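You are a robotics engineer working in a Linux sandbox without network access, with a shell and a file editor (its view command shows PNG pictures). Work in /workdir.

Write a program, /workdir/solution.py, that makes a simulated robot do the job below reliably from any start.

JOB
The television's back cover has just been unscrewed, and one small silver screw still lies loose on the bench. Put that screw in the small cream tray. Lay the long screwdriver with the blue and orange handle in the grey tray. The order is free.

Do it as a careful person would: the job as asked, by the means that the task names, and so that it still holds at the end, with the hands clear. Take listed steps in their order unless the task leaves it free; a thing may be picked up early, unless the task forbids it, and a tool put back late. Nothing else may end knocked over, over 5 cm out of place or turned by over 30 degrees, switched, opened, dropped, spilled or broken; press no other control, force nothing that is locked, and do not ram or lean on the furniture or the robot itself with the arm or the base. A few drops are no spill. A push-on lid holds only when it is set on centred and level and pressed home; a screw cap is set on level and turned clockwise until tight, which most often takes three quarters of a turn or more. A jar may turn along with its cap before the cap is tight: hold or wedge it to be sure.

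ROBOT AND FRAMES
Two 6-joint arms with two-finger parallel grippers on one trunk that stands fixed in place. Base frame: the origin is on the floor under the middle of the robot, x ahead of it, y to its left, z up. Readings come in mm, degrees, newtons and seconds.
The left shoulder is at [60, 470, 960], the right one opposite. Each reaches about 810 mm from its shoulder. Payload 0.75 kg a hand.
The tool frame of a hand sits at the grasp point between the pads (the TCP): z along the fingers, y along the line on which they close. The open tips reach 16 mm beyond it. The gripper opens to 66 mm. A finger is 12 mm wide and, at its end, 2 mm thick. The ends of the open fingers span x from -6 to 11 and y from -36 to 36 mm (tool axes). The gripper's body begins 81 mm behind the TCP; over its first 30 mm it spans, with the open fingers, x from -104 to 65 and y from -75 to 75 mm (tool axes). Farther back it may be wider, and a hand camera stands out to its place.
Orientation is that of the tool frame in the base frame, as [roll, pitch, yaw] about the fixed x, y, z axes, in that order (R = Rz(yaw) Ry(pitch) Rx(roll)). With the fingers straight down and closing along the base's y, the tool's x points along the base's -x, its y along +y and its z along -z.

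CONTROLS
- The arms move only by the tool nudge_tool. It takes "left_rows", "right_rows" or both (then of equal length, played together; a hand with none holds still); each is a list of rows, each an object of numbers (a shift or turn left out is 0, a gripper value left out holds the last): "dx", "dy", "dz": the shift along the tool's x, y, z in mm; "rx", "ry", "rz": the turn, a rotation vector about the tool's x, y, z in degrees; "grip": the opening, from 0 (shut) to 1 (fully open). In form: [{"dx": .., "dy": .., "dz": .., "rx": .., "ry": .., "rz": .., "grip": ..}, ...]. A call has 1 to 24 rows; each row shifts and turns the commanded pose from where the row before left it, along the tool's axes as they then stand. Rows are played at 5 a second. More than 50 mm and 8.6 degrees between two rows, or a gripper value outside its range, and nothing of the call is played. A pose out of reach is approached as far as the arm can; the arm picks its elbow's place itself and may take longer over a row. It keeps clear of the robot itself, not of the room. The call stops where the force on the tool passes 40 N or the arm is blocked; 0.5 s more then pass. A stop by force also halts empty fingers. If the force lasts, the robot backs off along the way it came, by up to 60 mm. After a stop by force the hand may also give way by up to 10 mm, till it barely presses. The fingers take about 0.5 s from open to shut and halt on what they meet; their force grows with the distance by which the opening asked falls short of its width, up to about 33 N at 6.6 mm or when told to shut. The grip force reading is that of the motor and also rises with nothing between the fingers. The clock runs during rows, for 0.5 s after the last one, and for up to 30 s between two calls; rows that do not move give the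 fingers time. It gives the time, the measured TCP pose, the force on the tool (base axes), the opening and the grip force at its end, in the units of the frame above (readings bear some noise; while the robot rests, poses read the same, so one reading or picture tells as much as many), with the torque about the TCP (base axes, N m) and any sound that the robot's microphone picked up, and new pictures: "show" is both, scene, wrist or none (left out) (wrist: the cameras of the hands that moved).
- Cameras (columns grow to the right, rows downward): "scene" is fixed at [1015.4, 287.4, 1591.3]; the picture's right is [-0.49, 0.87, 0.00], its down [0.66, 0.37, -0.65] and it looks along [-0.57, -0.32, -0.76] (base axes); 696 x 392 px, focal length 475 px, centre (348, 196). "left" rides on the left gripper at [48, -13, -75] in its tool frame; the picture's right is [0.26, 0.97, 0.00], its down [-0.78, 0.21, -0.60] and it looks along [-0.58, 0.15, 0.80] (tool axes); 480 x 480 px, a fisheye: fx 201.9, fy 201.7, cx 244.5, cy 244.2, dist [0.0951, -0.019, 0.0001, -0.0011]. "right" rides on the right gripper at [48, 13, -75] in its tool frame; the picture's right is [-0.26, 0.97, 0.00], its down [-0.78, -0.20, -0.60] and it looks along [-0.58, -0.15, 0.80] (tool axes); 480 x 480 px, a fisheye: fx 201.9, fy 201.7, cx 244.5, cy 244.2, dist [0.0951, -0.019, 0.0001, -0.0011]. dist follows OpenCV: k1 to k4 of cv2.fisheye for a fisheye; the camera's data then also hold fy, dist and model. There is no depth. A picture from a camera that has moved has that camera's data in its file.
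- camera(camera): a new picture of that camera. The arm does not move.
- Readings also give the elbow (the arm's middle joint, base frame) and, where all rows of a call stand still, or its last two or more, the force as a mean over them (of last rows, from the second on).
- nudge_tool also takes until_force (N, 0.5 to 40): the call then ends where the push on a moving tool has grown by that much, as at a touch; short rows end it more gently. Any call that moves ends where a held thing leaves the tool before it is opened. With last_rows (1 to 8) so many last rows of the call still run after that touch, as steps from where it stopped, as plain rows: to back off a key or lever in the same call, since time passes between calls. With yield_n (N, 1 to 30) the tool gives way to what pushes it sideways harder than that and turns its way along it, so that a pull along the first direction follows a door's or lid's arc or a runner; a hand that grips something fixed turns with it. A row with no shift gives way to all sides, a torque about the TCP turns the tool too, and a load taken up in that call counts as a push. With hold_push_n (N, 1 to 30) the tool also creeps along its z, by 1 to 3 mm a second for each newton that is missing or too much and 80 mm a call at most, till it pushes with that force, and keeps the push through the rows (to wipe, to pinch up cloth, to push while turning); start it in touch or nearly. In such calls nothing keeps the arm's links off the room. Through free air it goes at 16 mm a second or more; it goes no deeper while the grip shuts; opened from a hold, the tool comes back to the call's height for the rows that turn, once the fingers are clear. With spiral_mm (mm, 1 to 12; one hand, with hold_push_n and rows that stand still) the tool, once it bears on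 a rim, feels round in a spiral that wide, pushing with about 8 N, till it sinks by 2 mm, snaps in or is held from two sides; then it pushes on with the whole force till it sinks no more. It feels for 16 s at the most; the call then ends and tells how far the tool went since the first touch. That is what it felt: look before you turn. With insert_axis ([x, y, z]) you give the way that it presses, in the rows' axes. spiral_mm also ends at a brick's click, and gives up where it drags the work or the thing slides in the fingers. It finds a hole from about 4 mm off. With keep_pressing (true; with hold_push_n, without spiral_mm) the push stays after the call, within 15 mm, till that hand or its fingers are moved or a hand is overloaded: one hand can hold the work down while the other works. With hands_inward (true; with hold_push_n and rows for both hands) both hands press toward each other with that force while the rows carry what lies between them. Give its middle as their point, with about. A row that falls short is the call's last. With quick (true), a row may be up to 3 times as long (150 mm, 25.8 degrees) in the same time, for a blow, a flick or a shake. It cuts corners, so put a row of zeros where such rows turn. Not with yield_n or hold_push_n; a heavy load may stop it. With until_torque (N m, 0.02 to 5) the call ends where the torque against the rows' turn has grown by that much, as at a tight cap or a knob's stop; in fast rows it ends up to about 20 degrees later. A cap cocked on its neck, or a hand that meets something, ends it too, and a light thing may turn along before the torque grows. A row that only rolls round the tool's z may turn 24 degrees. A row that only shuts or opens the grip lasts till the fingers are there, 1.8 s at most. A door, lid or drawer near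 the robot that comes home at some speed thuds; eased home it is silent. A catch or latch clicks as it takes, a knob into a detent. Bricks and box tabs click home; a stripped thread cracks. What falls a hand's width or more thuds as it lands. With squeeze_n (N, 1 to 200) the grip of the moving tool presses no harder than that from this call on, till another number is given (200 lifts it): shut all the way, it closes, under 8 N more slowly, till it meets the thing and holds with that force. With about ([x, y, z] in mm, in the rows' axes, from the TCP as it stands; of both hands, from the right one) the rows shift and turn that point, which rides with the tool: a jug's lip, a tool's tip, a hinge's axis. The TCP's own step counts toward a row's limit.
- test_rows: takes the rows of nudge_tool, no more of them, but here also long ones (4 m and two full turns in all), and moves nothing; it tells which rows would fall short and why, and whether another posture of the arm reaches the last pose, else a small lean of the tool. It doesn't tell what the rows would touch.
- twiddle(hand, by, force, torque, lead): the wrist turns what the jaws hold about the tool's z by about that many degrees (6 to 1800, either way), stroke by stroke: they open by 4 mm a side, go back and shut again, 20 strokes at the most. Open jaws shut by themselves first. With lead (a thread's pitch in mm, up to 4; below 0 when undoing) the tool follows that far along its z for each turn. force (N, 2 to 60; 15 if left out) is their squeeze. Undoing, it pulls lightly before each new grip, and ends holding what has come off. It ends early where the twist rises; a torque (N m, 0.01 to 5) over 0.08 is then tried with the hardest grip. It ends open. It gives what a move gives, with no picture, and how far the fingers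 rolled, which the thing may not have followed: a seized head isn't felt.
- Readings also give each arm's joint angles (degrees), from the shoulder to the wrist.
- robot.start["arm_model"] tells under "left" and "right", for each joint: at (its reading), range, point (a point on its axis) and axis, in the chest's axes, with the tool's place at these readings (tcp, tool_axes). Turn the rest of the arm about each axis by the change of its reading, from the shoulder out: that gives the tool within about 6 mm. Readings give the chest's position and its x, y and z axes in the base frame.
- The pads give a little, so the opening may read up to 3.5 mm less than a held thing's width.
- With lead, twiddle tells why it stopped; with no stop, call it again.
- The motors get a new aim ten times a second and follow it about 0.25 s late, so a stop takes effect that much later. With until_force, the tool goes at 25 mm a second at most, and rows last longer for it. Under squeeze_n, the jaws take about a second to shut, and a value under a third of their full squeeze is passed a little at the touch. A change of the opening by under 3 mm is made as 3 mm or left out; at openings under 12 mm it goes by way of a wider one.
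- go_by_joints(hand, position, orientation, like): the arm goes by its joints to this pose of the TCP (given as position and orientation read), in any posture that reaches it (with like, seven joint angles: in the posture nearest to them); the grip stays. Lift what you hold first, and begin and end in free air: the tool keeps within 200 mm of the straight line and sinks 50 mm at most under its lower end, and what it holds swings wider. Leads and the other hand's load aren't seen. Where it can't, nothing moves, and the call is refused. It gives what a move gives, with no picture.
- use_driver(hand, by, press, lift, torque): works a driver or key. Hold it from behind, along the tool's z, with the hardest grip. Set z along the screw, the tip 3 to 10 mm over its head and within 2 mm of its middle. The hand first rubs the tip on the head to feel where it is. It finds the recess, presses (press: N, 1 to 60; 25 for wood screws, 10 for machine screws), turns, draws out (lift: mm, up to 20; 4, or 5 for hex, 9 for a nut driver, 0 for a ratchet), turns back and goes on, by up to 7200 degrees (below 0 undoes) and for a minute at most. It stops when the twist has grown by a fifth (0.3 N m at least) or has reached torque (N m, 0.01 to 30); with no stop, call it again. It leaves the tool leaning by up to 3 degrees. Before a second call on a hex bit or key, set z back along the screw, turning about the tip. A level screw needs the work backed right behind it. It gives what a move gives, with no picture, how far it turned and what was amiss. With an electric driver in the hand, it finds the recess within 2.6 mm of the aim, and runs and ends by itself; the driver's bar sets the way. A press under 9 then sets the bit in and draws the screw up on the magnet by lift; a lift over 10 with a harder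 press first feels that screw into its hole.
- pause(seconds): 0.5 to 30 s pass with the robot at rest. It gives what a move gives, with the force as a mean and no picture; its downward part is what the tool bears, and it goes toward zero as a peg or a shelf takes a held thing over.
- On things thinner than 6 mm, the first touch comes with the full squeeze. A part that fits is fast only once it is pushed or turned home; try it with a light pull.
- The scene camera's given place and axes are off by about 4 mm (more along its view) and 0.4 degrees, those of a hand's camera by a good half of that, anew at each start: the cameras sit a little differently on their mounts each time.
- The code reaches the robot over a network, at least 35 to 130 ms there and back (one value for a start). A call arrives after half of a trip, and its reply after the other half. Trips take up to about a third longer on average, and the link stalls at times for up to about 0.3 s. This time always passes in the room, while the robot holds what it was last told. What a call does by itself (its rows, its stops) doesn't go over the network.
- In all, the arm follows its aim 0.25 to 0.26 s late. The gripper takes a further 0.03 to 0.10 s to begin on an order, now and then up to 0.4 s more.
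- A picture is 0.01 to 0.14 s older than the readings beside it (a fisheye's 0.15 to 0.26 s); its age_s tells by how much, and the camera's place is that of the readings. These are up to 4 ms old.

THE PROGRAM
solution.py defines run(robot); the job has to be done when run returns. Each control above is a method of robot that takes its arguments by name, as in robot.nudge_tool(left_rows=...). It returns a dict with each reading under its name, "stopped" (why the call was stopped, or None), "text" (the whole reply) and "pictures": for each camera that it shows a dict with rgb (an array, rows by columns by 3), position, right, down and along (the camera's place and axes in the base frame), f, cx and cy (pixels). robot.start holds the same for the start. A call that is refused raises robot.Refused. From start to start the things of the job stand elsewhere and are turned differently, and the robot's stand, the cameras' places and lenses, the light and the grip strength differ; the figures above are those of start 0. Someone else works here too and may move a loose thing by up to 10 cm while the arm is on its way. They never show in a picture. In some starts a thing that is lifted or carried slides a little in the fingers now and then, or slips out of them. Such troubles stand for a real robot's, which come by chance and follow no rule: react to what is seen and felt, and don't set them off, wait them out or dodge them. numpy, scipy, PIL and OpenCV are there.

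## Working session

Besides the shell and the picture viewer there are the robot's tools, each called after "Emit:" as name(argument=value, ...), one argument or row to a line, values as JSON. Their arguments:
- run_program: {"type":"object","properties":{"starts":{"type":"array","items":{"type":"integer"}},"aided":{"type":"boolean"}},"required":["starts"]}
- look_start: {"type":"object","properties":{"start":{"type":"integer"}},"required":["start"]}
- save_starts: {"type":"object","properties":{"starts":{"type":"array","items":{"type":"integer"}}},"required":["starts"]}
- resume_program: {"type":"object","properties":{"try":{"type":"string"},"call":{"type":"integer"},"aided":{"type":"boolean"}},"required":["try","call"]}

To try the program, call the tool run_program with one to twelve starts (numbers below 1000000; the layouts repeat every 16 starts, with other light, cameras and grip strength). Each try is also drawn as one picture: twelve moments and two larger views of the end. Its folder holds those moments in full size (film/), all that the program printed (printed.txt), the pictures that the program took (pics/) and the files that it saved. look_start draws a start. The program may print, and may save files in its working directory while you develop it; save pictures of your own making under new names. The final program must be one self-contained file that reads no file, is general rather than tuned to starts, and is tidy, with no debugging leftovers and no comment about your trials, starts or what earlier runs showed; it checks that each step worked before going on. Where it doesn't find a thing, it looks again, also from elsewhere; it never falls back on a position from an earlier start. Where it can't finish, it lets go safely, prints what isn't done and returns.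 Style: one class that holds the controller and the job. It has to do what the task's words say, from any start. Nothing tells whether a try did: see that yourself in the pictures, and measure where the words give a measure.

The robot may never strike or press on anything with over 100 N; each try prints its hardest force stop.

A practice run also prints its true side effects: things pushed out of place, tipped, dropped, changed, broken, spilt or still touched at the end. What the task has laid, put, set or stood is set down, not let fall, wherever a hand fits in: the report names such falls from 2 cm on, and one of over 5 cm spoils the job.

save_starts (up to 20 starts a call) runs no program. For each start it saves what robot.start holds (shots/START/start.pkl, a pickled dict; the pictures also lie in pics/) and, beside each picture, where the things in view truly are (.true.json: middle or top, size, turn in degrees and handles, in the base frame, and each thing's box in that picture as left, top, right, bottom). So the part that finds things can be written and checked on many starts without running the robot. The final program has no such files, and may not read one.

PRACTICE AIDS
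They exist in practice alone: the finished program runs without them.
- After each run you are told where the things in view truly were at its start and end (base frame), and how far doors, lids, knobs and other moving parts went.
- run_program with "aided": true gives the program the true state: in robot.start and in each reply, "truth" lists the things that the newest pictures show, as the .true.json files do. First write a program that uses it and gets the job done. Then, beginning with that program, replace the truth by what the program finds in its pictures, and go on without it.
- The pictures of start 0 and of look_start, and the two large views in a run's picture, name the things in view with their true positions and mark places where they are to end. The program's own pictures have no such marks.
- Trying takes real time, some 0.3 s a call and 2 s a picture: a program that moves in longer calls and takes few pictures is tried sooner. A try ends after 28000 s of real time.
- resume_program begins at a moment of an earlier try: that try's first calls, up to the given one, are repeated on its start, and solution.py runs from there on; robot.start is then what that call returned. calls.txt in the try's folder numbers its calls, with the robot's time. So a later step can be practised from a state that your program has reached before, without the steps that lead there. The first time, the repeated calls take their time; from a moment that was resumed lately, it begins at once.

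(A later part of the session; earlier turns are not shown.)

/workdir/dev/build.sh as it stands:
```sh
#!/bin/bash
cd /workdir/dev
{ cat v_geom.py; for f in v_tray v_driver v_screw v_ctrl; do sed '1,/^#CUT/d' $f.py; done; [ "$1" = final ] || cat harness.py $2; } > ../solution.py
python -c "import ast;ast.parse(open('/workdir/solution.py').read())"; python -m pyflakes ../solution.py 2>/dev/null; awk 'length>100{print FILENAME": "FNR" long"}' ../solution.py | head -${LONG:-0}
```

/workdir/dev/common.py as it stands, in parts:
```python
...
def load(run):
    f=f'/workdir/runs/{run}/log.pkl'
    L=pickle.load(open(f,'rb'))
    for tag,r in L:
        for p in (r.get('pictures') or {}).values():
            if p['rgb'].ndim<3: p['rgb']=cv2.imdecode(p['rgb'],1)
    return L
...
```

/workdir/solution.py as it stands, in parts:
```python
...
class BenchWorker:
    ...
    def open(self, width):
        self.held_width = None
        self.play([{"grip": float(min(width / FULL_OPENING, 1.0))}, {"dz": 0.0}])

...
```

View /workdir/runs/025_start219/film.png

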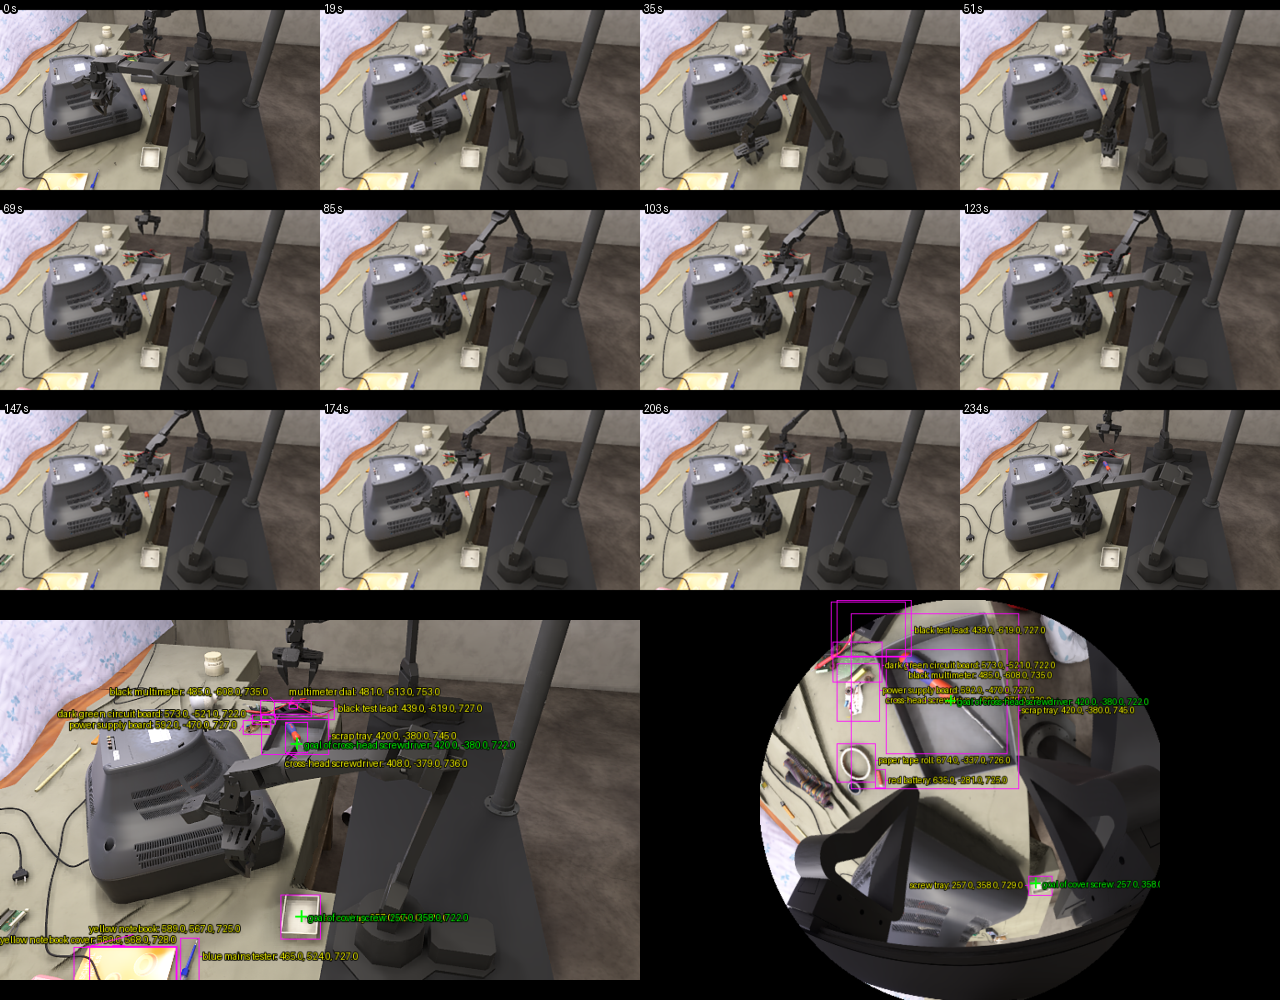

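```bash
cd /workdir/dev && cp /workdir/solution.py /workdir/dev/solution_final.py && md5sum solution_final.py && ./build.sh dev && cat tr.sh && tail -5 /workdir/solution.py
```

```text
1d554b7b175734b8c749555e94616cb3  solution_final.py
#!/bin/bash
# usage: tr.sh run from to
awk -v a=$2 -v b=$3 '/^[0-9]/{n=$1} n>=a&&n<=b' /workdir/runs/$1/trace.txt | sed 's/put_screw>//;s/lay_driver>//;s/>play//;s/>travel//;s/, /,/g' | cut -c1-${W:-150}
    spy("laying_pose", R)
    spy("fit_screw", lambda m: (R(m.position[:2]), R(m.yaw), R(m.score, 2)))
    try: _run(Spy())
    finally:
        pickle.dump(log, open("log.pkl", "wb")); out.close()
```

Emit:
run_program(
  starts=[209,218,219,223],
  aided=true,
)

```text
start 209: the program ran to its end; ended at 129 s after 101 calls; force stops 0; side effects: none; picture: runs/026_start209/film.png
truly, at the start (base frame, mm): cover screw middle [407.0, 413.0, 723.0], turned -129.0 degrees; screw tray top [230.0, 354.0, 722.0], turned 55.0 degrees; cross-head screwdriver middle [362.0, -39.0, 733.0], turned 114.0 degrees; scrap tray top [420.0, -380.0, 722.0], turned -90.0 degrees; television back cover middle [641.0, 103.0, 933.0], turned -59.0 degrees; screw tray middle [230.0, 354.0, 729.0], turned 55.0 degrees; tube television middle [641.0, 103.0, 878.0], turned -59.0 degrees; blue mains tester middle [465.0, 524.0, 727.0], turned -87.0 degrees; scrap tray middle [420.0, -380.0, 745.0], turned -90.0 degrees
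truly, at the end (base frame, mm): cover screw middle [220.0, 355.0, 726.0], turned -86.0 degrees; screw tray top [230.0, 354.0, 722.0], turned 55.0 degrees; cross-head screwdriver middle [406.0, -379.0, 736.0], turned 119.0 degrees; scrap tray top [420.0, -380.0, 722.0], turned -90.0 degrees; scrap tray middle [420.0, -380.0, 745.0], turned -90.0 degrees; screw tray middle [230.0, 354.0, 729.0], turned 55.0 degrees; blue mains tester middle [465.0, 524.0, 727.0], turned -87.0 degrees; power supply board middle [592.0, -470.0, 727.0], turned -169.0 degrees; red battery middle [635.0, -281.0, 725.0], turned 73.0 degrees; dark green circuit board middle [572.0, -521.0, 722.0], turned 147.0 degrees; yellow notebook cover middle [589.0, 568.0, 728.0], turned to -0.0 degrees (shut 0.0, open 180.0); yellow notebook middle [589.0, 567.0, 725.0], turned -80.0 degrees; paper tape roll middle [674.0, -337.0, 726.0], turned -70.0 degrees; black multimeter middle [485.0, -608.0, 735.0], turned -142.0 degrees; black lead plug middle [443.0, -643.0, 751.0], turned -142.0 degrees; black test lead middle [439.0, -619.0, 727.0]
truly, parts that move: yellow notebook cover turns from 0 (shut) to 180 (open) degrees: -0 at the start, -0 to -0 on the way, -0 at the end; blue notebook cover turns from 0 (shut) to 180 (open) degrees: -0 at the start, -0 to -0 on the way, -0 at the end; timer start key slides from 0 (shut) to 2 (open) mm: -0 at the start, -0 to -0 on the way, -0 at the end; timer second key slides from 0 (shut) to 2 (open) mm: -0 at the start, -0 to -0 on the way, -0 at the end; timer minute key slides from 0 (shut) to 2 (open) mm: -0 at the start, -0 to -0 on the way, -0 at the end; multimeter dial turns from 0 (shut) to 340 (open) degrees: 0 at the start, 0 to 0 on the way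, 0 at the end
Done: the screw is in the cream tray.
Done: the screwdriver is in the grey tray.

start 218: the program ran to its end; ended at 166 s after 160 calls; force stops 0; side effects: none; picture: runs/026_start218/film.png
truly, at the start (base frame, mm): screw tray top [232.0, 376.0, 722.0], turned -92.0 degrees; cross-head screwdriver middle [362.0, 11.0, 733.0], turned 114.0 degrees; scrap tray top [420.0, -330.0, 722.0], turned -90.0 degrees; television back cover middle [641.0, 153.0, 933.0], turned -59.0 degrees; screw tray middle [232.0, 376.0, 729.0], turned -92.0 degrees; tube television middle [641.0, 153.0, 878.0], turned -59.0 degrees; scrap tray middle [420.0, -330.0, 745.0], turned -90.0 degrees; red battery middle [635.0, -231.0, 725.0], turned 73.0 degrees; blue mains tester middle [465.0, 574.0, 727.0], turned -87.0 degrees
truly, at the end (base frame, mm): cover screw middle [222.0, 372.0, 726.0], turned 67.0 degrees; screw tray top [232.0, 376.0, 722.0], turned -92.0 degrees; cross-head screwdriver middle [412.0, -328.0, 736.0], turned 118.0 degrees; scrap tray top [420.0, -330.0, 722.0], turned -90.0 degrees; scrap tray middle [420.0, -330.0, 745.0], turned -90.0 degrees; screw tray middle [232.0, 376.0, 729.0], turned -92.0 degrees; blue mains tester middle [465.0, 574.0, 727.0], turned -87.0 degrees; power supply board middle [592.0, -420.0, 727.0], turned -169.0 degrees; multimeter dial middle [481.0, -563.0, 753.0], turned to 0.0 degrees (shut 0.0, open 340.0); black multimeter middle [485.0, -558.0, 735.0], turned -142.0 degrees; black lead plug middle [443.0, -593.0, 751.0], turned -142.0 degrees; dark green circuit board middle [572.0, -471.0, 722.0], turned 147.0 degrees; black test lead middle [439.0, -569.0, 727.0]; red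 lead plug middle [455.0, -608.0, 750.0], turned -142.0 degrees; red battery middle [635.0, -231.0, 725.0], turned 73.0 degrees; red test lead middle [412.0, -603.0, 722.0]
truly, parts that move: yellow notebook cover turns from 0 (shut) to 180 (open) degrees: -0 at the start, -0 to -0 on the way, -0 at the end; blue notebook cover turns from 0 (shut) to 180 (open) degrees: -0 at the start, -0 to -0 on the way, -0 at the end; timer start key slides from 0 (shut) to 2 (open) mm: -0 at the start, -0 to -0 on the way, -0 at the end; timer second key slides from 0 (shut) to 2 (open) mm: -0 at the start, -0 to -0 on the way, -0 at the end; timer minute key slides from 0 (shut) to 2 (open) mm: -0 at the start, -0 to -0 on the way, -0 at the end; multimeter dial turns from 0 (shut) to 340 (open) degrees: 0 at the start, 0 to 0 on the way, 0 at the end
Done: the screw is in the cream tray.
Done: the screwdriver is in the grey tray.

start 219: the program ran to its end; ended at 134 s after 111 calls; force stops 0; side effects: none; picture: runs/026_start219/film.png
truly, at the start (base frame, mm): cover screw middle [407.0, 413.0, 723.0], turned -129.0 degrees; screw tray top [257.0, 358.0, 722.0], turned -83.0 degrees; cross-head screwdriver middle [362.0, -39.0, 733.0], turned 114.0 degrees; scrap tray top [420.0, -380.0, 722.0], turned -90.0 degrees; television back cover middle [641.0, 103.0, 933.0], turned -59.0 degrees; screw tray middle [257.0, 358.0, 729.0], turned -83.0 degrees; blue mains tester middle [465.0, 524.0, 727.0], turned -87.0 degrees; yellow notebook cover middle [589.0, 568.0, 728.0], turned to -0.0 degrees (shut 0.0, open 180.0); yellow notebook middle [589.0, 567.0, 725.0], turned -80.0 degrees; tube television middle [641.0, 103.0, 878.0],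 turned -59.0 degrees; scrap tray middle [420.0, -380.0, 745.0], turned -90.0 degrees
truly, at the end (base frame, mm): cover screw middle [247.0, 356.0, 726.0], turned -84.0 degrees; screw tray top [257.0, 358.0, 722.0], turned -83.0 degrees; cross-head screwdriver middle [401.0, -379.0, 736.0], turned 121.0 degrees; scrap tray top [420.0, -380.0, 722.0], turned -90.0 degrees; scrap tray middle [420.0, -380.0, 745.0], turned -90.0 degrees; screw tray middle [257.0, 358.0, 729.0], turned -83.0 degrees; blue mains tester middle [465.0, 524.0, 727.0], turned -87.0 degrees; power supply board middle [592.0, -470.0, 727.0], turned -169.0 degrees; red battery middle [635.0, -281.0, 725.0], turned 73.0 degrees; dark green circuit board middle [573.0, -521.0, 722.0], turned 147.0 degrees; multimeter dial middle [481.0, -613.0, 753.0], turned to 0.0 degrees (shut 0.0, open 340.0); yellow notebook cover middle [589.0, 568.0, 728.0], turned to -0.0 degrees (shut 0.0, open 180.0); yellow notebook middle [589.0, 567.0, 725.0], turned -80.0 degrees; black multimeter middle [485.0, -608.0, 735.0], turned -142.0 degrees; paper tape roll middle [674.0, -337.0, 726.0], turned -70.0 degrees; black test lead middle [439.0, -619.0, 727.0]
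truly, parts that move: yellow notebook cover turns from 0 (shut) to 180 (open) degrees: -0 at the start, -0 to -0 on the way, -0 at the end; blue notebook cover turns from 0 (shut) to 180 (open) degrees: -0 at the start, -0 to -0 on the way, -0 at the end; timer second key slides from 0 (shut) to 2 (open) mm: -0 at the start, -0 to -0 on the way, -0 at the end; timer start key slides from 0 (shut) to 2 (open) mm: -0 at the start, -0 to -0 on the way, -0 at the end; timer minute key slides from 0 (shut) to 2 (open) mm: -0 at the start, -0 to -0 on the way, -0 at the end; multimeter dial turns from 0 (shut) to 340 (open) degrees: 0 at the start, 0 to 0 on the way, 0 at the end
Done: the screw is in the cream tray.
Done: the screwdriver is in the grey tray.

start 223: the program ran to its end; ended at 210 s after 171 calls; force stops 0; side effects: none; picture: runs/026_start223/film.png
truly, at the start (base frame, mm): screw tray top [260.0, 469.0, 722.0], turned -107.0 degrees; cross-head screwdriver middle [412.0, 11.0, 733.0], turned 114.0 degrees; scrap tray top [470.0, -330.0, 722.0], turned -90.0 degrees; screw tray middle [260.0, 469.0, 729.0], turned -107.0 degrees; scrap tray middle [470.0, -330.0, 745.0], turned -90.0 degrees; television back cover middle [691.0, 153.0, 933.0], turned -59.0 degrees; blue mains tester middle [515.0, 574.0, 727.0], turned -87.0 degrees; tube television middle [691.0, 153.0, 878.0], turned -59.0 degrees
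truly, at the end (base frame, mm): cover screw middle [252.0, 466.0, 726.0], turned -89.0 degrees; screw tray top [260.0, 469.0, 722.0], turned -107.0 degrees; cross-head screwdriver middle [458.0, -332.0, 736.0], turned 121.0 degrees; scrap tray top [470.0, -330.0, 722.0], turned -90.0 degrees; screw tray middle [260.0, 469.0, 729.0], turned -107.0 degrees; scrap tray middle [470.0, -330.0, 745.0], turned -90.0 degrees; blue mains tester middle [515.0, 574.0, 727.0], turned -87.0 degrees; multimeter dial middle [531.0, -563.0, 753.0], turned to 0.0 degrees (shut 0.0, open 340.0); black lead plug middle [493.0, -593.0, 751.0], turned -142.0 degrees; black test lead middle [489.0, -569.0, 727.0]; black multimeter middle [535.0, -558.0, 735.0], turned -142.0 degrees; power supply board middle [642.0, -420.0, 727.0], turned -169.0 degrees; dark green circuit board middle [622.0, -471.0, 722.0], turned 147.0 degrees; red test lead middle [462.0, -603.0, 722.0]; red battery middle [685.0, -231.0, 725.0], turned 73.0 degrees; red test probe middle [687.0, -520.0, 735.0], turned -8.0 degrees
truly, parts that move: yellow notebook cover turns from 0 (shut) to 180 (open) degrees: -0 at the start, -0 to -0 on the way, -0 at the end; blue notebook cover turns from 0 (shut) to 180 (open) degrees: -0 at the start, -0 to -0 on the way, -0 at the end; timer start key slides from 0 (shut) to 2 (open) mm: -0 at the start, -0 to -0 on the way, -0 at the end; timer second key slides from 0 (shut) to 2 (open) mm: -0 at the start, -0 to -0 on the way, -0 at the end; timer minute key slides from 0 (shut) to 2 (open) mm: -0 at the start, -0 to -0 on the way, -0 at the end; multimeter dial turns from 0 (shut) to 340 (open) degrees: 0 at the start, 0 to 0 on the way, 0 at the end
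Done: the screw is in the cream tray.
Setback: the held thing slipped out
Done: the screwdriver is in the grey tray.
```

```bash
cd /workdir/dev && grep -n -E "grasp|left the|stopped|STOP" /workdir/runs/026_start223/trace.txt | cut -c1-220 | head -20; echo ----; W=170 ./tr.sh 026_start218 1 160 | awk 'NR%1==0' | grep -E "^[0-9]" | cut -c1-130 | sed -n 1,165p
```

```text
37:28 34.4 put_screw>pick_screw>grasp [462.2, 454.1, 736.8, -48.3, -0.3, 0.4] F [-6.8, 0.9, -0.1] w 6.7 33.4 
92:73 91.9 lay_driver>pick_driver>grasp [444.0, -66.2, 744.2, 114.4, 9.3, -10.4] F [-12.8, -13.5, 5.2] w 30.2 33.3 
93:74 94.9 lay_driver>place_driver>rise>move [439.2, -71.7, 814.2, 114.2, 7.2, -8.4] F [0.3, -1.1, -1.8] w 0.0 25.1 stopped in row 10 (right hand): the held thing left the tool; the commanded pose is now the measured one
130:107 133.2 lay_driver>draw_out>grasp [433.9, 8.6, 742.2, 110.7, 11.6, -28.8] F [5.1, 5.6, 0.1] w 4.7 32.3 
162:134 169.2 lay_driver>pick_driver>grasp [427.1, -83.7, 743.7, 111.2, 8.1, -10.3] F [-10.8, -11.3, 6.1] w 29.9 32.9 
----
1 1.8 find_tray>look_from>move [342.4,417.8,980.5,-0.0,0.1,0.8] F [14.3,-4.0,4.1] w 65.9 0.0 
2 2.9 find_tray>look_from>move [340.2,420.2,954.7,-0.0,-0.4,-1.2] F [5.5,-2.2,5.2] w 65.9 0.0 
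3 3.7 find_tray>look_from>look [340.0,420.2,954.5,-0.0,-0.4,-1.1] F [5.0,-2.0,4.9] w 65.9 0.0 
4 6.8 find_tray>check_tray>look_from>move [267.3,385.2,914.4,-0.0,0.3,0.5] F [13.5,-3.5,1.3] w 65.9 0.1 
5 8.2 find_tray>check_tray>look_from>move [270.2,382.9,855.1,0.1,-0.5,-0.9] F [2.7,-0.9,8.8] w 65.9 0.0 
6 8.9 find_tray>check_tray>look_from>look [270.1,382.9,854.7,0.1,-0.5,-0.9] F [1.4,0.0,7.9] w 65.9 0.0 
7 10.5 find_screw>look_from>rise>move [263.6,384.8,870.6,-0.1,0.2,0.8] F [0.2,1.5,-11.9] w 65.9 0.0 
8 11.5 find_screw>look_from>rise>move [269.9,382.7,880.5,-0.1,-0.6,-1.0] F [-0.4,-0.2,-11.4] w 65.9 0.0 
9 13.0 find_screw>look_from>move [339.6,418.7,956.5,0.5,-0.6,-1.4] F [-12.3,0.5,-5.7] w 65.9 0.1 
10 13.8 find_screw>look_from>look [339.9,418.7,956.7,0.5,-0.6,-1.4] F [-13.4,1.5,-5.1] w 65.9 0.1 
11 16.4 find_screw>look_from>move [403.9,460.2,920.4,-56.2,-0.1,0.4] F [-12.9,-1.0,-0.4] w 65.9 0.0 
12 17.7 find_screw>look_from>move [410.1,459.7,855.5,-56.1,0.3,-0.6] F [-0.5,1.4,4.3] w 65.9 0.0 
13 18.5 find_screw>look_from>look [409.9,459.7,855.1,-56.1,0.2,-0.5] F [-0.7,0.3,3.9] w 65.9 0.0 
14 19.8 pick_screw>open [409.1,459.9,854.3,-56.1,0.2,-0.5] F [3.7,0.6,6.0] w 30.1 0.1 
15 21.3 pick_screw>move [408.4,461.9,797.3,-55.4,-0.2,-0.3] F [3.1,-1.8,6.3] w 30.1 0.1 
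16 22.7 pick_screw>move [406.1,463.5,771.2,-55.4,0.1,-0.0] F [5.5,-0.2,6.6] w 30.1 0.0 
17 23.4 pick_screw>check_screw>look [405.8,463.5,771.0,-55.4,0.2,0.1] F [3.1,-0.6,6.3] w 30.1 0.0 
18 25.4 pick_screw>move [406.0,456.8,758.9,-49.8,0.2,0.8] F [-12.2,1.4,7.0] w 30.1 0.0 
19 26.4 pick_screw>move [411.1,455.2,760.4,-49.2,-0.2,0.1] F [-8.6,0.4,4.6] w 30.1 0.2 
20 27.3 pick_screw>lower [411.2,455.4,754.0,-49.2,-0.2,0.1] F [-9.8,-0.1,5.9] w 30.1 0.1 
21 28.3 pick_screw>lower [412.6,455.4,749.5,-49.6,-0.2,-0.3] F [-4.3,0.2,6.3] w 30.1 0.0 
22 29.3 pick_screw>lower [413.2,457.0,742.9,-49.7,0.2,-0.5] F [-1.1,1.0,5.4] w 30.1 0.0 
23 30.2 pick_screw>lower [411.9,457.0,739.1,-49.2,0.2,-0.2] F [-1.7,0.6,4.8] w 30.1 0.0 
24 31.0 pick_screw>lower [411.0,457.1,737.2,-49.2,0.2,0.1] F [-3.6,0.9,6.1] w 30.1 0.0 
25 31.7 pick_screw>lower [410.9,457.1,736.5,-49.3,0.3,0.1] F [-6.0,2.2,11.5] w 30.1 1.0 
26 32.5 pick_screw>lower [411.1,457.2,736.4,-49.3,0.4,0.0] F [-5.9,1.7,17.8] w 30.4 0.9 
27 33.5 pick_screw>lower>ease [411.1,457.2,736.4,-49.3,0.4,0.0] F [2.1,1.1,9.6] w 30.4 0.8 
28 34.4 pick_screw>lower>ease [410.8,457.0,736.5,-49.3,0.3,0.1] F [0.8,-0.7,-1.2] w 29.8 0.0 
29 35.2 pick_screw>lower>ease [408.8,457.0,736.4,-49.2,0.3,0.6] F [0.1,-0.1,-3.7] w 30.1 0.1 
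30 35.9 pick_screw>check_screw>look [408.9,457.0,736.4,-49.2,0.3,0.6] F [0.3,0.0,-3.3] w 30.1 0.1 
31 37.2 pick_screw>rise>move [406.9,457.4,749.3,-49.2,0.3,1.3] F [6.7,-1.6,-10.4] w 30.1 0.1 
32 38.6 pick_screw>move [410.7,456.4,759.4,-49.4,-0.2,0.4] F [1.6,0.7,-10.6] w 30.1 0.1 
33 39.5 pick_screw>lower [413.1,456.2,759.6,-49.5,-0.2,-0.3] F [-6.6,0.5,-0.2] w 30.1 0.1 
34 40.5 pick_screw>lower [416.6,456.1,759.1,-49.6,-0.2,-1.3] F [-8.9,0.1,6.1] w 30.1 0.2 
35 41.4 pick_screw>lower [414.7,456.1,752.9,-49.6,-0.3,-0.5] F [-9.3,0.8,5.3] w 30.1 0.1 
36 42.4 pick_screw>lower [412.9,456.5,746.2,-49.6,0.3,0.1] F [-10.5,1.9,6.2] w 30.1 0.0 
37 43.4 pick_screw>lower [413.0,456.4,741.2,-49.6,0.3,0.1] F [-10.5,1.4,6.6] w 30.1 0.1 
38 44.1 pick_screw>lower [413.0,455.1,738.2,-49.7,-0.1,0.2] F [-12.4,-1.1,7.0] w 30.1 0.0 
39 44.9 pick_screw>lower [413.2,454.9,736.3,-49.7,-0.1,0.2] F [-11.7,0.2,7.7] w 30.1 0.0 
40 45.6 pick_screw>lower [413.5,455.1,736.2,-49.7,-0.1,0.1] F [-13.9,0.5,14.4] w 30.4 0.5 
41 46.6 pick_screw>lower>ease [413.5,455.1,736.2,-49.7,-0.1,0.2] F [-10.9,0.5,6.0] w 30.4 1.4 
42 47.3 pick_screw>lower>ease [413.3,455.0,736.3,-49.6,-0.1,0.3] F [-7.8,1.0,-1.0] w 30.1 0.1 
43 48.1 pick_screw>lower>ease [412.5,455.1,736.4,-49.6,-0.2,0.5] F [-3.2,-0.1,-3.3] w 30.1 0.1 
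44 48.8 pick_screw>check_screw>look [412.6,455.1,736.5,-49.6,-0.2,0.5] F [-3.7,0.0,-3.6] w 30.1 0.0 
45 50.3 pick_screw>grasp [412.9,455.1,736.7,-49.6,-0.2,0.5] F [-3.4,0.8,-0.4] w 6.7 33.1 
46 51.9 place_screw>rise>move [410.4,455.1,775.3,-49.7,-0.1,1.4] F [0.8,0.2,-9.5] w 6.7 32.6 
47 54.9 place_screw>look_from>move [279.5,381.1,785.1,0.1,0.4,-1.2] F [11.6,-3.5,-8.8] w 6.7 32.8 
48 55.6 place_screw>look_from>look [279.3,381.1,785.1,0.1,0.4,-1.2] F [9.9,-2.9,-6.4] w 6.7 32.8 
49 57.2 place_screw>move [241.4,375.9,786.0,0.2,-0.4,8.6] F [7.3,-1.1,-0.9] w 6.7 32.9 
50 58.8 place_screw>move [237.6,380.1,768.5,0.0,-0.3,9.9] F [5.0,-3.7,7.2] w 6.7 33.1 
51 59.7 place_screw>lower [236.7,380.2,762.2,0.1,0.1,10.1] F [2.8,1.2,6.8] w 6.7 33.5 
52 60.7 place_screw>lower [235.5,380.6,755.5,0.3,0.3,10.2] F [-1.4,1.8,7.0] w 6.7 32.7 
53 61.6 place_screw>lower [233.3,380.5,749.1,-0.2,0.2,10.9] F [-7.6,3.2,7.1] w 6.7 32.9 
54 62.6 place_screw>lower [236.6,378.9,744.3,-0.4,-0.2,10.1] F [-5.7,1.2,7.9] w 6.7 33.0 
55 63.4 place_screw>lower [236.8,378.8,742.6,-0.3,-0.1,10.2] F [-7.6,4.4,7.1] w 6.7 33.0 
56 64.1 place_screw>lower [237.1,379.0,741.1,-0.2,0.0,10.2] F [-6.4,4.1,7.5] w 6.7 33.2 
57 65.7 place_screw>open [237.2,379.3,741.0,-0.1,0.1,10.1] F [0.4,2.9,-0.7] w 18.6 0.0 
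58 67.7 look_from>rise>move [232.3,380.9,802.9,-0.0,0.4,11.1] F [-2.0,1.5,-11.4] w 18.6 0.0 
59 68.6 look_from>rise>move [236.6,378.8,809.7,-0.1,0.0,10.3] F [-2.6,2.3,-12.2] w 18.6 0.0 
60 69.8 look_from>move [261.4,377.2,824.1,0.0,0.1,-0.6] F [13.0,-4.3,-4.7] w 18.6 0.1 
61 70.5 look_from>look [261.3,377.2,824.1,0.1,0.1,-0.6] F [11.1,-4.6,-5.3] w 18.6 0.1 
62 72.9 withdraw>open [261.1,377.3,824.1,0.0,0.1,-0.6] F [-0.1,1.8,0.2] w 65.9 0.1 
63 74.0 find_tray>check_tray>look_from>rise>move [257.0,378.8,835.9,-0.1,0.2,-0.3] F [2.6,-3.0,-8.4] w 65.9 0.0 
64 75.0 find_tray>check_tray>look_from>move [265.7,378.0,847.9,-0.1,-0.0,-0.2] F [-2.5,-0.3,-12.0] w 65.9 0.0 
65 75.7 find_tray>check_tray>look_from>look [266.0,377.9,848.2,-0.1,-0.0,-0.2] F [-2.0,-1.1,-11.5] w 65.9 0.1 
66 76.8 find_screw>look_from>move [266.4,378.2,848.4,-0.1,-0.1,-0.3] F [-0.3,-1.7,-9.9] w 65.9 0.0 
67 77.5 find_screw>look_from>look [266.6,378.1,848.6,-0.1,-0.1,-0.3] F [0.1,-0.6,-10.9] w 65.9 0.0 
68 79.4 find_screw>look_from>move [248.0,371.1,854.3,-15.5,2.3,8.6] F [-10.4,6.8,-0.9] w 65.9 0.2 
69 80.2 find_screw>look_from>look [248.1,370.8,854.4,-15.5,2.3,8.6] F [-8.6,6.1,-0.3] w 65.9 0.0 
70 82.5 find_screw>look_from>move [412.0,449.8,858.3,-50.0,-0.3,1.2] F [-14.1,0.2,0.7] w 65.9 0.1 
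71 83.3 find_screw>look_from>look [412.3,449.9,858.4,-50.0,-0.3,1.1] F [-12.7,-0.9,1.5] w 65.9 0.1 
72 84.6 find_screw>look_from>rise>move [410.4,450.0,868.2,-50.0,-0.2,2.7] F [-2.6,-0.4,-9.9] w 65.9 0.1 
73 85.6 find_screw>look_from>rise>move [412.4,450.6,881.1,-50.1,-0.5,1.3] F [0.1,-0.8,-8.4] w 65.9 0.1 
74 87.8 find_screw>look_from>move [344.7,420.5,955.2,0.0,0.2,-1.3] F [14.9,-1.6,0.5] w 65.9 0.0 
75 88.5 find_screw>look_from>look [344.4,420.5,955.2,0.0,0.2,-1.3] F [12.5,-1.4,-0.1] w 65.9 0.0 
76 91.0 find_screw>look_from>move [263.6,361.5,920.6,-22.8,7.6,16.6] F [2.0,-0.6,4.0] w 65.9 0.2 
77 92.3 find_screw>look_from>move [259.7,359.4,844.3,-23.5,8.1,18.5] F [4.5,-0.6,7.2] w 65.9 0.1 
78 93.1 find_screw>look_from>look [259.5,359.5,844.2,-23.5,8.1,18.6] F [3.5,-0.8,6.5] w 65.9 0.1 
79 95.2 withdraw>rise>move [253.6,362.3,890.5,-23.8,9.0,20.6] F [-2.0,-1.0,-10.9] w 65.9 0.0 
80 96.2 withdraw>rise>move [259.7,359.7,900.4,-23.5,8.1,18.8] F [-0.6,-1.1,-9.4] w 65.9 0.0 
81 97.2 withdraw>open [260.0,359.6,900.7,-23.5,8.0,18.7] F [-0.1,-0.9,-8.9] w 65.9 0.3 
82 99.1 travel>move [337.9,418.0,948.6,-0.3,-0.1,0.6] F [0.1,-1.1,-7.6] w 65.9 0.1 
83 102.5 find_tray>look_from>move [399.2,-337.4,973.0,90.1,0.4,1.3] F [14.9,6.6,2.7] w 65.9 0.1 
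84 103.2 find_tray>look_from>look [399.1,-337.5,973.0,90.0,0.4,1.3] F [15.1,7.4,1.9] w 65.9 0.0 
85 105.3 find_tray>check_tray>look_from>move [419.5,-304.7,978.2,89.7,-0.2,-1.3] F [-14.9,-6.3,-5.6] w 65.9 0.0 
86 106.7 find_tray>check_tray>look_from>move [425.5,-297.7,903.1,90.1,-0.9,-0.8] F [3.3,0.0,6.6] w 65.9 0.0 
87 107.6 find_tray>check_tray>look_from>look [425.2,-297.7,902.7,90.1,-0.9,-0.7] F [3.2,0.5,6.0] w 65.9 0.1 
88 108.7 find_driver>look_from>move [424.9,-298.0,902.4,90.1,-0.9,-0.7] F [1.7,0.4,6.0] w 65.9 0.1 
89 109.5 find_driver>look_from>look [424.7,-298.0,902.2,90.1,-1.0,-0.7] F [1.1,-0.3,4.4] w 65.9 0.0 
90 111.9 find_driver>look_from>move [386.8,-71.5,886.4,114.8,-1.8,0.1] F [-13.3,-17.9,-2.8] w 65.9 0.2 
91 112.6 find_driver>look_from>look [386.9,-71.3,886.4,114.8,-1.8,0.1] F [-13.6,-18.0,-1.9] w 65.9 0.1 
92 113.9 pick_driver>open [386.9,-71.2,886.2,114.9,-1.8,0.1] F [-11.6,-15.3,-1.6] w 48.0 0.0 
93 115.5 pick_driver>move [400.1,-64.0,824.9,113.3,3.8,-9.8] F [2.7,2.6,6.1] w 48.0 0.0 
94 117.0 pick_driver>move [399.8,-65.7,794.0,113.4,3.5,-9.9] F [3.0,2.4,5.8] w 48.0 0.1 
95 117.8 pick_driver>check_driver>look [399.6,-65.8,793.7,113.4,3.4,-10.0] F [2.7,3.6,5.3] w 48.0 0.0 
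96 119.2 pick_driver>move [394.9,-64.4,779.4,113.7,4.0,-9.7] F [2.2,3.5,5.3] w 48.0 0.0 
97 120.2 pick_driver>lower [394.8,-66.3,772.8,113.8,3.5,-9.6] F [-5.3,-7.6,4.3] w 48.0 0.0 
98 121.1 pick_driver>lower [395.0,-65.5,767.2,113.8,3.7,-9.7] F [-3.3,-3.8,4.8] w 48.0 0.1 
99 122.1 pick_driver>lower [394.0,-66.6,758.9,113.9,3.4,-9.4] F [-10.2,-12.1,5.0] w 48.0 0.0 
100 123.0 pick_driver>lower [395.2,-64.5,753.1,114.0,4.1,-9.7] F [-7.8,-9.3,5.7] w 48.0 0.1 
101 124.2 pick_driver>lower [396.1,-65.6,745.9,113.6,3.9,-9.6] F [-8.2,-10.6,5.4] w 48.0 0.1 
102 124.9 pick_driver>lower [396.6,-65.5,745.4,113.5,3.8,-9.8] F [-8.7,-10.5,6.1] w 48.0 0.0 
103 125.7 pick_driver>lower [397.1,-64.9,743.7,113.5,4.0,-9.9] F [-5.4,-6.7,5.3] w 48.0 0.0 
104 127.0 pick_driver>grasp [397.3,-64.4,743.6,113.5,4.2,-9.9] F [-6.5,-8.4,4.8] w 30.4 32.7 
105 129.6 place_driver>rise>move [392.0,-72.1,814.8,113.6,1.9,-8.3] F [-0.4,-1.6,-10.9] w 30.1 31.8 
106 130.9 place_driver>rise>move [397.7,-63.2,840.5,113.5,4.1,-9.8] F [-0.5,-1.1,-9.0] w 30.1 32.0 
107 131.7 place_driver>plan_laying>look [398.1,-62.8,841.4,113.5,4.2,-9.9] F [1.2,2.7,-9.1] w 30.1 32.2 
108 137.1 place_driver>move [450.1,-393.5,841.7,117.4,1.7,0.3] F [-0.8,0.2,-7.7] w 30.1 31.9 
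109 137.9 place_driver>plan_laying>look [450.3,-393.9,841.9,117.4,1.7,0.3] F [0.1,1.4,-7.1] w 30.1 31.7 
110 140.4 place_driver>move [458.3,-401.3,809.8,117.9,0.8,-0.4] F [-0.7,0.8,5.0] w 30.1 31.5 
111 141.8 place_driver>move [454.7,-403.7,798.3,117.6,0.5,1.0] F [1.3,0.8,5.2] w 30.1 32.1 
112 142.7 place_driver>lower [453.0,-403.9,791.2,117.6,0.4,1.7] F [-1.1,-0.2,4.6] w 30.1 31.7 
113 143.7 place_driver>lower [453.4,-403.9,785.1,117.6,0.4,1.6] F [-1.5,0.5,5.4] w 30.1 32.1 
114 144.7 place_driver>lower [453.9,-403.7,779.5,117.5,0.5,1.5] F [1.6,-1.0,4.8] w 30.1 32.1 
115 145.7 place_driver>lower [454.0,-403.1,774.8,117.4,0.7,1.0] F [3.6,-0.3,3.9] w 30.1 31.8 
116 146.6 place_driver>lower [452.2,-402.6,767.6,117.5,0.6,1.4] F [-2.6,-0.5,3.0] w 30.1 31.4 
117 147.6 place_driver>lower [450.7,-402.6,760.6,117.7,0.6,1.9] F [-7.5,-2.0,4.7] w 30.1 32.1 
118 148.6 place_driver>lower [450.6,-403.0,754.2,117.7,0.4,2.2] F [-11.8,-1.9,5.7] w 30.1 31.5 
119 149.6 place_driver>lower [453.0,-403.2,748.0,117.7,0.4,1.4] F [-8.9,-2.4,5.0] w 30.1 32.1 
120 150.6 place_driver>lower [455.8,-402.3,747.3,117.7,0.7,0.7] F [-4.8,-1.2,8.8] w 29.8 31.1 
121 151.3 place_driver>lower [454.9,-402.6,745.4,117.7,0.7,0.9] F [-12.6,-4.0,11.9] w 28.8 28.1 
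122 152.1 place_driver>lower [455.0,-402.6,745.3,117.7,0.7,0.9] F [-9.9,-2.9,14.8] w 28.8 27.6 
123 153.0 place_driver>lower>ease [455.1,-402.6,745.3,117.7,0.7,0.9] F [-7.5,-1.8,9.3] w 28.8 27.8 
124 154.0 place_driver>lower>ease [454.2,-402.6,745.3,117.7,0.6,1.2] F [-4.0,-1.7,0.8] w 28.8 27.6 
125 154.8 place_driver>lower>ease [453.2,-402.7,745.6,117.7,0.6,1.5] F [-2.1,-1.0,0.7] w 28.8 27.9 
126 155.9 place_driver>open [452.1,-402.9,745.7,117.7,0.4,1.8] F [-4.0,-0.8,1.3] w 42.9 0.0 
127 158.9 look_from>rise>move [446.8,-403.1,857.3,117.8,0.1,3.8] F [0.2,-0.3,-9.3] w 42.9 0.0 
128 160.0 look_from>rise>move [451.3,-403.1,870.2,117.8,0.2,1.9] F [-0.7,-0.9,-10.4] w 42.9 0.0 
129 161.0 look_from>move [453.7,-403.8,880.5,117.5,-0.8,0.3] F [0.6,-1.3,-9.2] w 42.9 0.0 
130 161.7 look_from>look [453.9,-403.7,880.8,117.5,-0.9,0.2] F [2.9,-0.1,-7.6] w 42.9 0.0 
131 163.1 withdraw>rise>move [452.8,-404.1,898.4,117.5,-0.9,0.4] F [-1.1,-1.7,-9.6] w 42.9 0.1 
132 164.2 withdraw>open [453.2,-403.9,899.9,117.5,-0.9,0.2] F [7.1,0.2,-5.9] w 65.9 0.1 
133 165.8 travel>move [399.3,-341.4,978.2,90.3,-1.8,0.1] F [0.1,-0.8,-10.2] w 65.9 0.1 
```

```bash
cd /workdir && cp dev/solution_final.py solution.py && md5sum solution.py runs/024_start209/solution.py runs/025_start223/solution.py && python3 - <<'E'
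import json,glob,os
for r in ["024_start209","025_start218","025_start219","025_start223"]:
    print(r)
    out=[]
    for f in sorted(glob.glob(f"/workdir/runs/{r}/pics/*right.json")):
        j=json.load(open(f))
        out.append(os.path.basename(f)[:3]+":"+",".join(str(round(v)) for v in j["position"]))
    print("  "+"  ".join(out))
E
head -c 600 runs/025_start219/pics/$(ls runs/025_start219/pics | grep right.json | sed -n 5p)
```

```text
1d554b7b175734b8c749555e94616cb3  solution.py
1d554b7b175734b8c749555e94616cb3  runs/024_start209/solution.py
1d554b7b175734b8c749555e94616cb3  runs/025_start223/solution.py
024_start209
  000:240,-22,998  068:392,-386,1050  071:408,-399,976  074:408,-399,976  076:401,-179,963  082:392,-179,863  104:411,-395,977  107:410,-395,977  109:396,-182,973  115:389,-183,864  134:412,-393,979  136:411,-393,980  138:423,-170,970  145:363,-104,848  166:409,-395,981  168:410,-395,981  171:392,-186,965  176:385,-187,864  191:388,-188,912  193:459,-501,920  215:466,-503,956
025_start218
  000:301,-51,1046  067:389,-387,1048  071:411,-345,980  074:410,-344,980  076:397,-118,961  082:392,-120,866  102:410,-340,978  104:409,-341,978  106:395,-123,977  112:390,-122,866  126:389,-124,914  129:461,-444,916  153:467,-450,959
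025_start219
  000:291,-91,1114  071:387,-390,1060  075:412,-391,976  077:412,-391,976  080:388,-177,962  085:389,-170,864  101:390,-170,912  108:410,-390,976  111:410,-390,976  113:353,-216,973  119:353,-209,863  137:410,-393,974  140:410,-393,974  142:382,-206,974  148:382,-203,864  166:412,-389,975  168:412,-389,975  171:380,-216,974  176:381,-209,863  193:382,-209,911  196:469,-500,916  224:463,-500,958
025_start223
  000:240,-19,999  066:388,-389,1049  070:458,-346,977  072:458,-346,976  075:437,-122,960  082:436,-124,862  101:456,-345,976  104:456,-345,976  106:438,-125,974  112:434,-127,862  126:439,-130,911  129:508,-452,914  155:517,-454,956
{"position": [388.5, -176.8, 961.6], "right": [-0.9824, -0.1867, 0.0082], "down": [-0.1445, 0.787, 0.5998], "along": [-0.1185, 0.5881, -0.8001], "f": 201.9, "cx": 244.5, "cy": 244.2, "fy": 201.7, "dist": [0.0951, -0.019, 0.0001, -0.0011], "model": "fisheye", "age_s": 0.222}
```

Emit:
run_program(
  starts=[304,305,311,314],
)

```text
start 304: the program ran to its end; ended at 149 s after 118 calls; force stops 0; side effects: none; picture: runs/027_start304/film.png
truly, at the start (base frame, mm): cover screw middle [557.0, 363.0, 723.0], turned -129.0 degrees; screw tray top [355.0, 268.0, 722.0], turned 85.0 degrees; cross-head screwdriver middle [512.0, -89.0, 733.0], turned 114.0 degrees; scrap tray top [570.0, -430.0, 722.0], turned -90.0 degrees; screw tray middle [355.0, 268.0, 729.0], turned 85.0 degrees; scrap tray middle [570.0, -430.0, 745.0], turned -90.0 degrees; television back cover middle [791.0, 53.0, 933.0], turned -59.0 degrees
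truly, at the end (base frame, mm): cover screw middle [345.0, 261.0, 726.0], turned 40.0 degrees; screw tray top [355.0, 268.0, 722.0], turned 85.0 degrees; cross-head screwdriver middle [555.0, -429.0, 736.0], turned 121.0 degrees; scrap tray top [570.0, -430.0, 722.0], turned -90.0 degrees; screw tray middle [355.0, 268.0, 729.0], turned 85.0 degrees; scrap tray middle [570.0, -430.0, 745.0], turned -90.0 degrees; blue mains tester middle [615.0, 474.0, 727.0], turned -87.0 degrees
truly, parts that move: yellow notebook cover turns from 0 (shut) to 180 (open) degrees: -0 at the start, -0 to -0 on the way, -0 at the end; blue notebook cover turns from 0 (shut) to 180 (open) degrees: -0 at the start, -0 to -0 on the way, -0 at the end; timer start key slides from 0 (shut) to 2 (open) mm: -0 at the start, -0 to -0 on the way, -0 at the end; timer second key slides from 0 (shut) to 2 (open) mm: -0 at the start, -0 to -0 on the way, -0 at the end; timer minute key slides from 0 (shut) to 2 (open) mm: -0 at the start, -0 to -0 on the way, -0 at the end; multimeter dial turns from 0 (shut) to 340 (open) degrees: 0 at the start, 0 to 0 on the way, 0 at the end
Done: the screw is in the cream tray.
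Done: the screwdriver is in the grey tray.

start 305: the program ran to its end; ended at 137 s after 108 calls; force stops 0; side effects: none; picture: runs/027_start305/film.png
truly, at the start (base frame, mm): cover screw middle [407.0, 413.0, 723.0], turned -129.0 degrees; screw tray top [230.0, 354.0, 722.0], turned 55.0 degrees; cross-head screwdriver middle [362.0, -39.0, 733.0], turned 114.0 degrees; scrap tray top [420.0, -380.0, 722.0], turned -90.0 degrees; television back cover middle [641.0, 103.0, 933.0], turned -59.0 degrees; screw tray middle [230.0, 354.0, 729.0], turned 55.0 degrees; tube television middle [641.0, 103.0, 878.0], turned -59.0 degrees; scrap tray middle [420.0, -380.0, 745.0], turned -90.0 degrees; red battery middle [635.0, -281.0, 725.0], turned 73.0 degrees
truly, at the end (base frame, mm): cover screw middle [219.0, 355.0, 726.0], turned -81.0 degrees; screw tray top [230.0, 354.0, 722.0], turned 55.0 degrees; cross-head screwdriver middle [405.0, -378.0, 736.0], turned 120.0 degrees; scrap tray top [420.0, -380.0, 722.0], turned -90.0 degrees; scrap tray middle [420.0, -380.0, 745.0], turned -90.0 degrees; screw tray middle [230.0, 354.0, 729.0], turned 55.0 degrees; blue mains tester middle [465.0, 524.0, 727.0], turned -87.0 degrees; power supply board middle [592.0, -470.0, 727.0], turned -169.0 degrees; red battery middle [635.0, -281.0, 725.0], turned 73.0 degrees; dark green circuit board middle [573.0, -521.0, 722.0], turned 147.0 degrees; multimeter dial middle [481.0, -613.0, 753.0], turned to 0.0 degrees (shut 0.0, open 340.0); yellow notebook cover middle [589.0, 568.0, 728.0], turned to -0.0 degrees (shut 0.0, open 180.0); yellow notebook middle [589.0, 567.0, 725.0], turned -80.0 degrees; paper tape roll middle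 [674.0, -337.0, 726.0], turned -70.0 degrees; black multimeter middle [485.0, -608.0, 735.0], turned -142.0 degrees; black test lead middle [439.0, -619.0, 727.0]
truly, parts that move: yellow notebook cover turns from 0 (shut) to 180 (open) degrees: -0 at the start, -0 to -0 on the way, -0 at the end; blue notebook cover turns from 0 (shut) to 180 (open) degrees: -0 at the start, -0 to -0 on the way, -0 at the end; timer start key slides from 0 (shut) to 2 (open) mm: -0 at the start, -0 to -0 on the way, -0 at the end; timer second key slides from 0 (shut) to 2 (open) mm: -0 at the start, -0 to -0 on the way, -0 at the end; timer minute key slides from 0 (shut) to 2 (open) mm: -0 at the start, -0 to -0 on the way, -0 at the end; multimeter dial turns from 0 (shut) to 340 (open) degrees: 0 at the start, 0 to 0 on the way, 0 at the end
Done: the screw is in the cream tray.
Done: the screwdriver is in the grey tray.

start 311: the program ran to its end; ended at 133 s after 105 calls; force stops 0; side effects: none; picture: runs/027_start311/film.png
truly, at the start (base frame, mm): cover screw middle [357.0, 363.0, 723.0], turned -129.0 degrees; screw tray top [245.0, 444.0, 722.0], turned 171.0 degrees; cross-head screwdriver middle [312.0, -89.0, 733.0], turned 114.0 degrees; scrap tray top [370.0, -430.0, 722.0], turned -90.0 degrees; television back cover middle [591.0, 53.0, 933.0], turned -59.0 degrees; blue mains tester middle [415.0, 474.0, 727.0], turned -87.0 degrees; screw tray middle [245.0, 444.0, 729.0], turned 171.0 degrees; yellow notebook cover middle [539.0, 518.0, 728.0], turned to -0.0 degrees (shut 0.0, open 180.0); yellow notebook middle [539.0, 517.0, 725.0], turned -80.0 degrees; tube television middle [591.0, 53.0, 878.0], turned -59.0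 degrees; blue notebook cover middle [506.0, 636.0, 725.0], turned to -0.0 degrees (shut 0.0, open 180.0); blue notebook middle [506.0, 635.0, 722.0], turned -72.0 degrees
truly, at the end (base frame, mm): cover screw middle [239.0, 439.0, 726.0], turned -96.0 degrees; screw tray top [245.0, 444.0, 722.0], turned 171.0 degrees; cross-head screwdriver middle [354.0, -428.0, 736.0], turned 119.0 degrees; scrap tray top [370.0, -430.0, 722.0], turned -90.0 degrees; blue mains tester middle [415.0, 474.0, 727.0], turned -87.0 degrees; screw tray middle [245.0, 444.0, 729.0], turned 171.0 degrees; scrap tray middle [370.0, -430.0, 745.0], turned -90.0 degrees; yellow notebook cover middle [539.0, 518.0, 728.0], turned to -0.0 degrees (shut 0.0, open 180.0); yellow notebook middle [539.0, 517.0, 725.0], turned -80.0 degrees; red battery middle [585.0, -331.0, 725.0], turned 73.0 degrees; paper tape roll middle [624.0, -387.0, 726.0], turned -70.0 degrees; power supply board middle [542.0, -520.0, 727.0], turned -169.0 degrees; blue notebook cover middle [506.0, 636.0, 725.0], turned to -0.0 degrees (shut 0.0, open 180.0); insulating tape roll middle [663.0, -334.0, 729.0], turned -90.0 degrees; dark green circuit board middle [523.0, -571.0, 722.0], turned 147.0 degrees; black multimeter middle [435.0, -658.0, 735.0], turned -142.0 degrees
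truly, parts that move: yellow notebook cover turns from 0 (shut) to 180 (open) degrees: -0 at the start, -0 to -0 on the way, -0 at the end; blue notebook cover turns from 0 (shut) to 180 (open) degrees: -0 at the start, -0 to -0 on the way, -0 at the end; timer start key slides from 0 (shut) to 2 (open) mm: -0 at the start, -0 to -0 on the way, -0 at the end; timer second key slides from 0 (shut) to 2 (open) mm: -0 at the start, -0 to -0 on the way, -0 at the end; timer minute key slides from 0 (shut) to 2 (open) mm: -0 at the start, -0 to -0 on the way, -0 at the end; multimeter dial turns from 0 (shut) to 340 (open) degrees: 0 at the start, 0 to 0 on the way, 0 at the end
Done: the screw is in the cream tray.
Done: the screwdriver is in the grey tray.

start 314: the program ran to its end; ended at 136 s after 104 calls; force stops 0; side effects: none; picture: runs/027_start314/film.png
truly, at the start (base frame, mm): cover screw middle [407.0, 463.0, 723.0], turned -129.0 degrees; screw tray top [232.0, 376.0, 722.0], turned -92.0 degrees; cross-head screwdriver middle [362.0, 11.0, 733.0], turned 114.0 degrees; scrap tray top [420.0, -330.0, 722.0], turned -90.0 degrees; television back cover middle [641.0, 153.0, 933.0], turned -59.0 degrees; screw tray middle [232.0, 376.0, 729.0], turned -92.0 degrees; blue mains tester middle [465.0, 574.0, 727.0], turned -87.0 degrees; tube television middle [641.0, 153.0, 878.0], turned -59.0 degrees; yellow notebook cover middle [589.0, 618.0, 728.0], turned to -0.0 degrees (shut 0.0, open 180.0); yellow notebook middle [589.0, 617.0, 725.0], turned -80.0 degrees; scrap tray middle [420.0, -330.0, 745.0], turned -90.0 degrees; red battery middle [635.0, -231.0, 725.0], turned 73.0 degrees
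truly, at the end (base frame, mm): cover screw middle [223.0, 373.0, 726.0], turned -59.0 degrees; screw tray top [232.0, 376.0, 722.0], turned -92.0 degrees; cross-head screwdriver middle [411.0, -328.0, 736.0], turned 120.0 degrees; scrap tray top [420.0, -330.0, 722.0], turned -90.0 degrees; scrap tray middle [420.0, -330.0, 745.0], turned -90.0 degrees; screw tray middle [232.0, 376.0, 729.0], turned -92.0 degrees; blue mains tester middle [465.0, 574.0, 727.0], turned -87.0 degrees; power supply board middle [592.0, -420.0, 727.0], turned -169.0 degrees; multimeter dial middle [481.0, -563.0, 753.0], turned to 0.0 degrees (shut 0.0, open 340.0); black multimeter middle [485.0, -558.0, 735.0], turned -142.0 degrees; black lead plug middle [443.0, -593.0, 751.0], turned -142.0 degrees; dark green circuit board middle [573.0, -471.0, 722.0], turned 147.0 degrees; black test lead middle [439.0, -569.0, 727.0]; red battery middle [635.0, -231.0, 725.0], turned 73.0 degrees; red test lead middle [412.0, -603.0, 722.0]; paper tape roll middle [674.0, -287.0, 726.0], turned -70.0 degrees
truly, parts that move: yellow notebook cover turns from 0 (shut) to 180 (open) degrees: -0 at the start, -0 to -0 on the way, -0 at the end; blue notebook cover turns from 0 (shut) to 180 (open) degrees: -0 at the start, -0 to -0 on the way, -0 at the end; timer start key slides from 0 (shut) to 2 (open) mm: -0 at the start, -0 to -0 on the way, -0 at the end; timer second key slides from 0 (shut) to 2 (open) mm: -0 at the start, -0 to -0 on the way, -0 at the end; timer minute key slides from 0 (shut) to 2 (open) mm: -0 at the start, -0 to -0 on the way, -0 at the end; multimeter dial turns from 0 (shut) to 340 (open) degrees: 0 at the start, 0 to 0 on the way, 0 at the end
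Done: the screw is in the cream tray.
Done: the screwdriver is in the grey tray.
```

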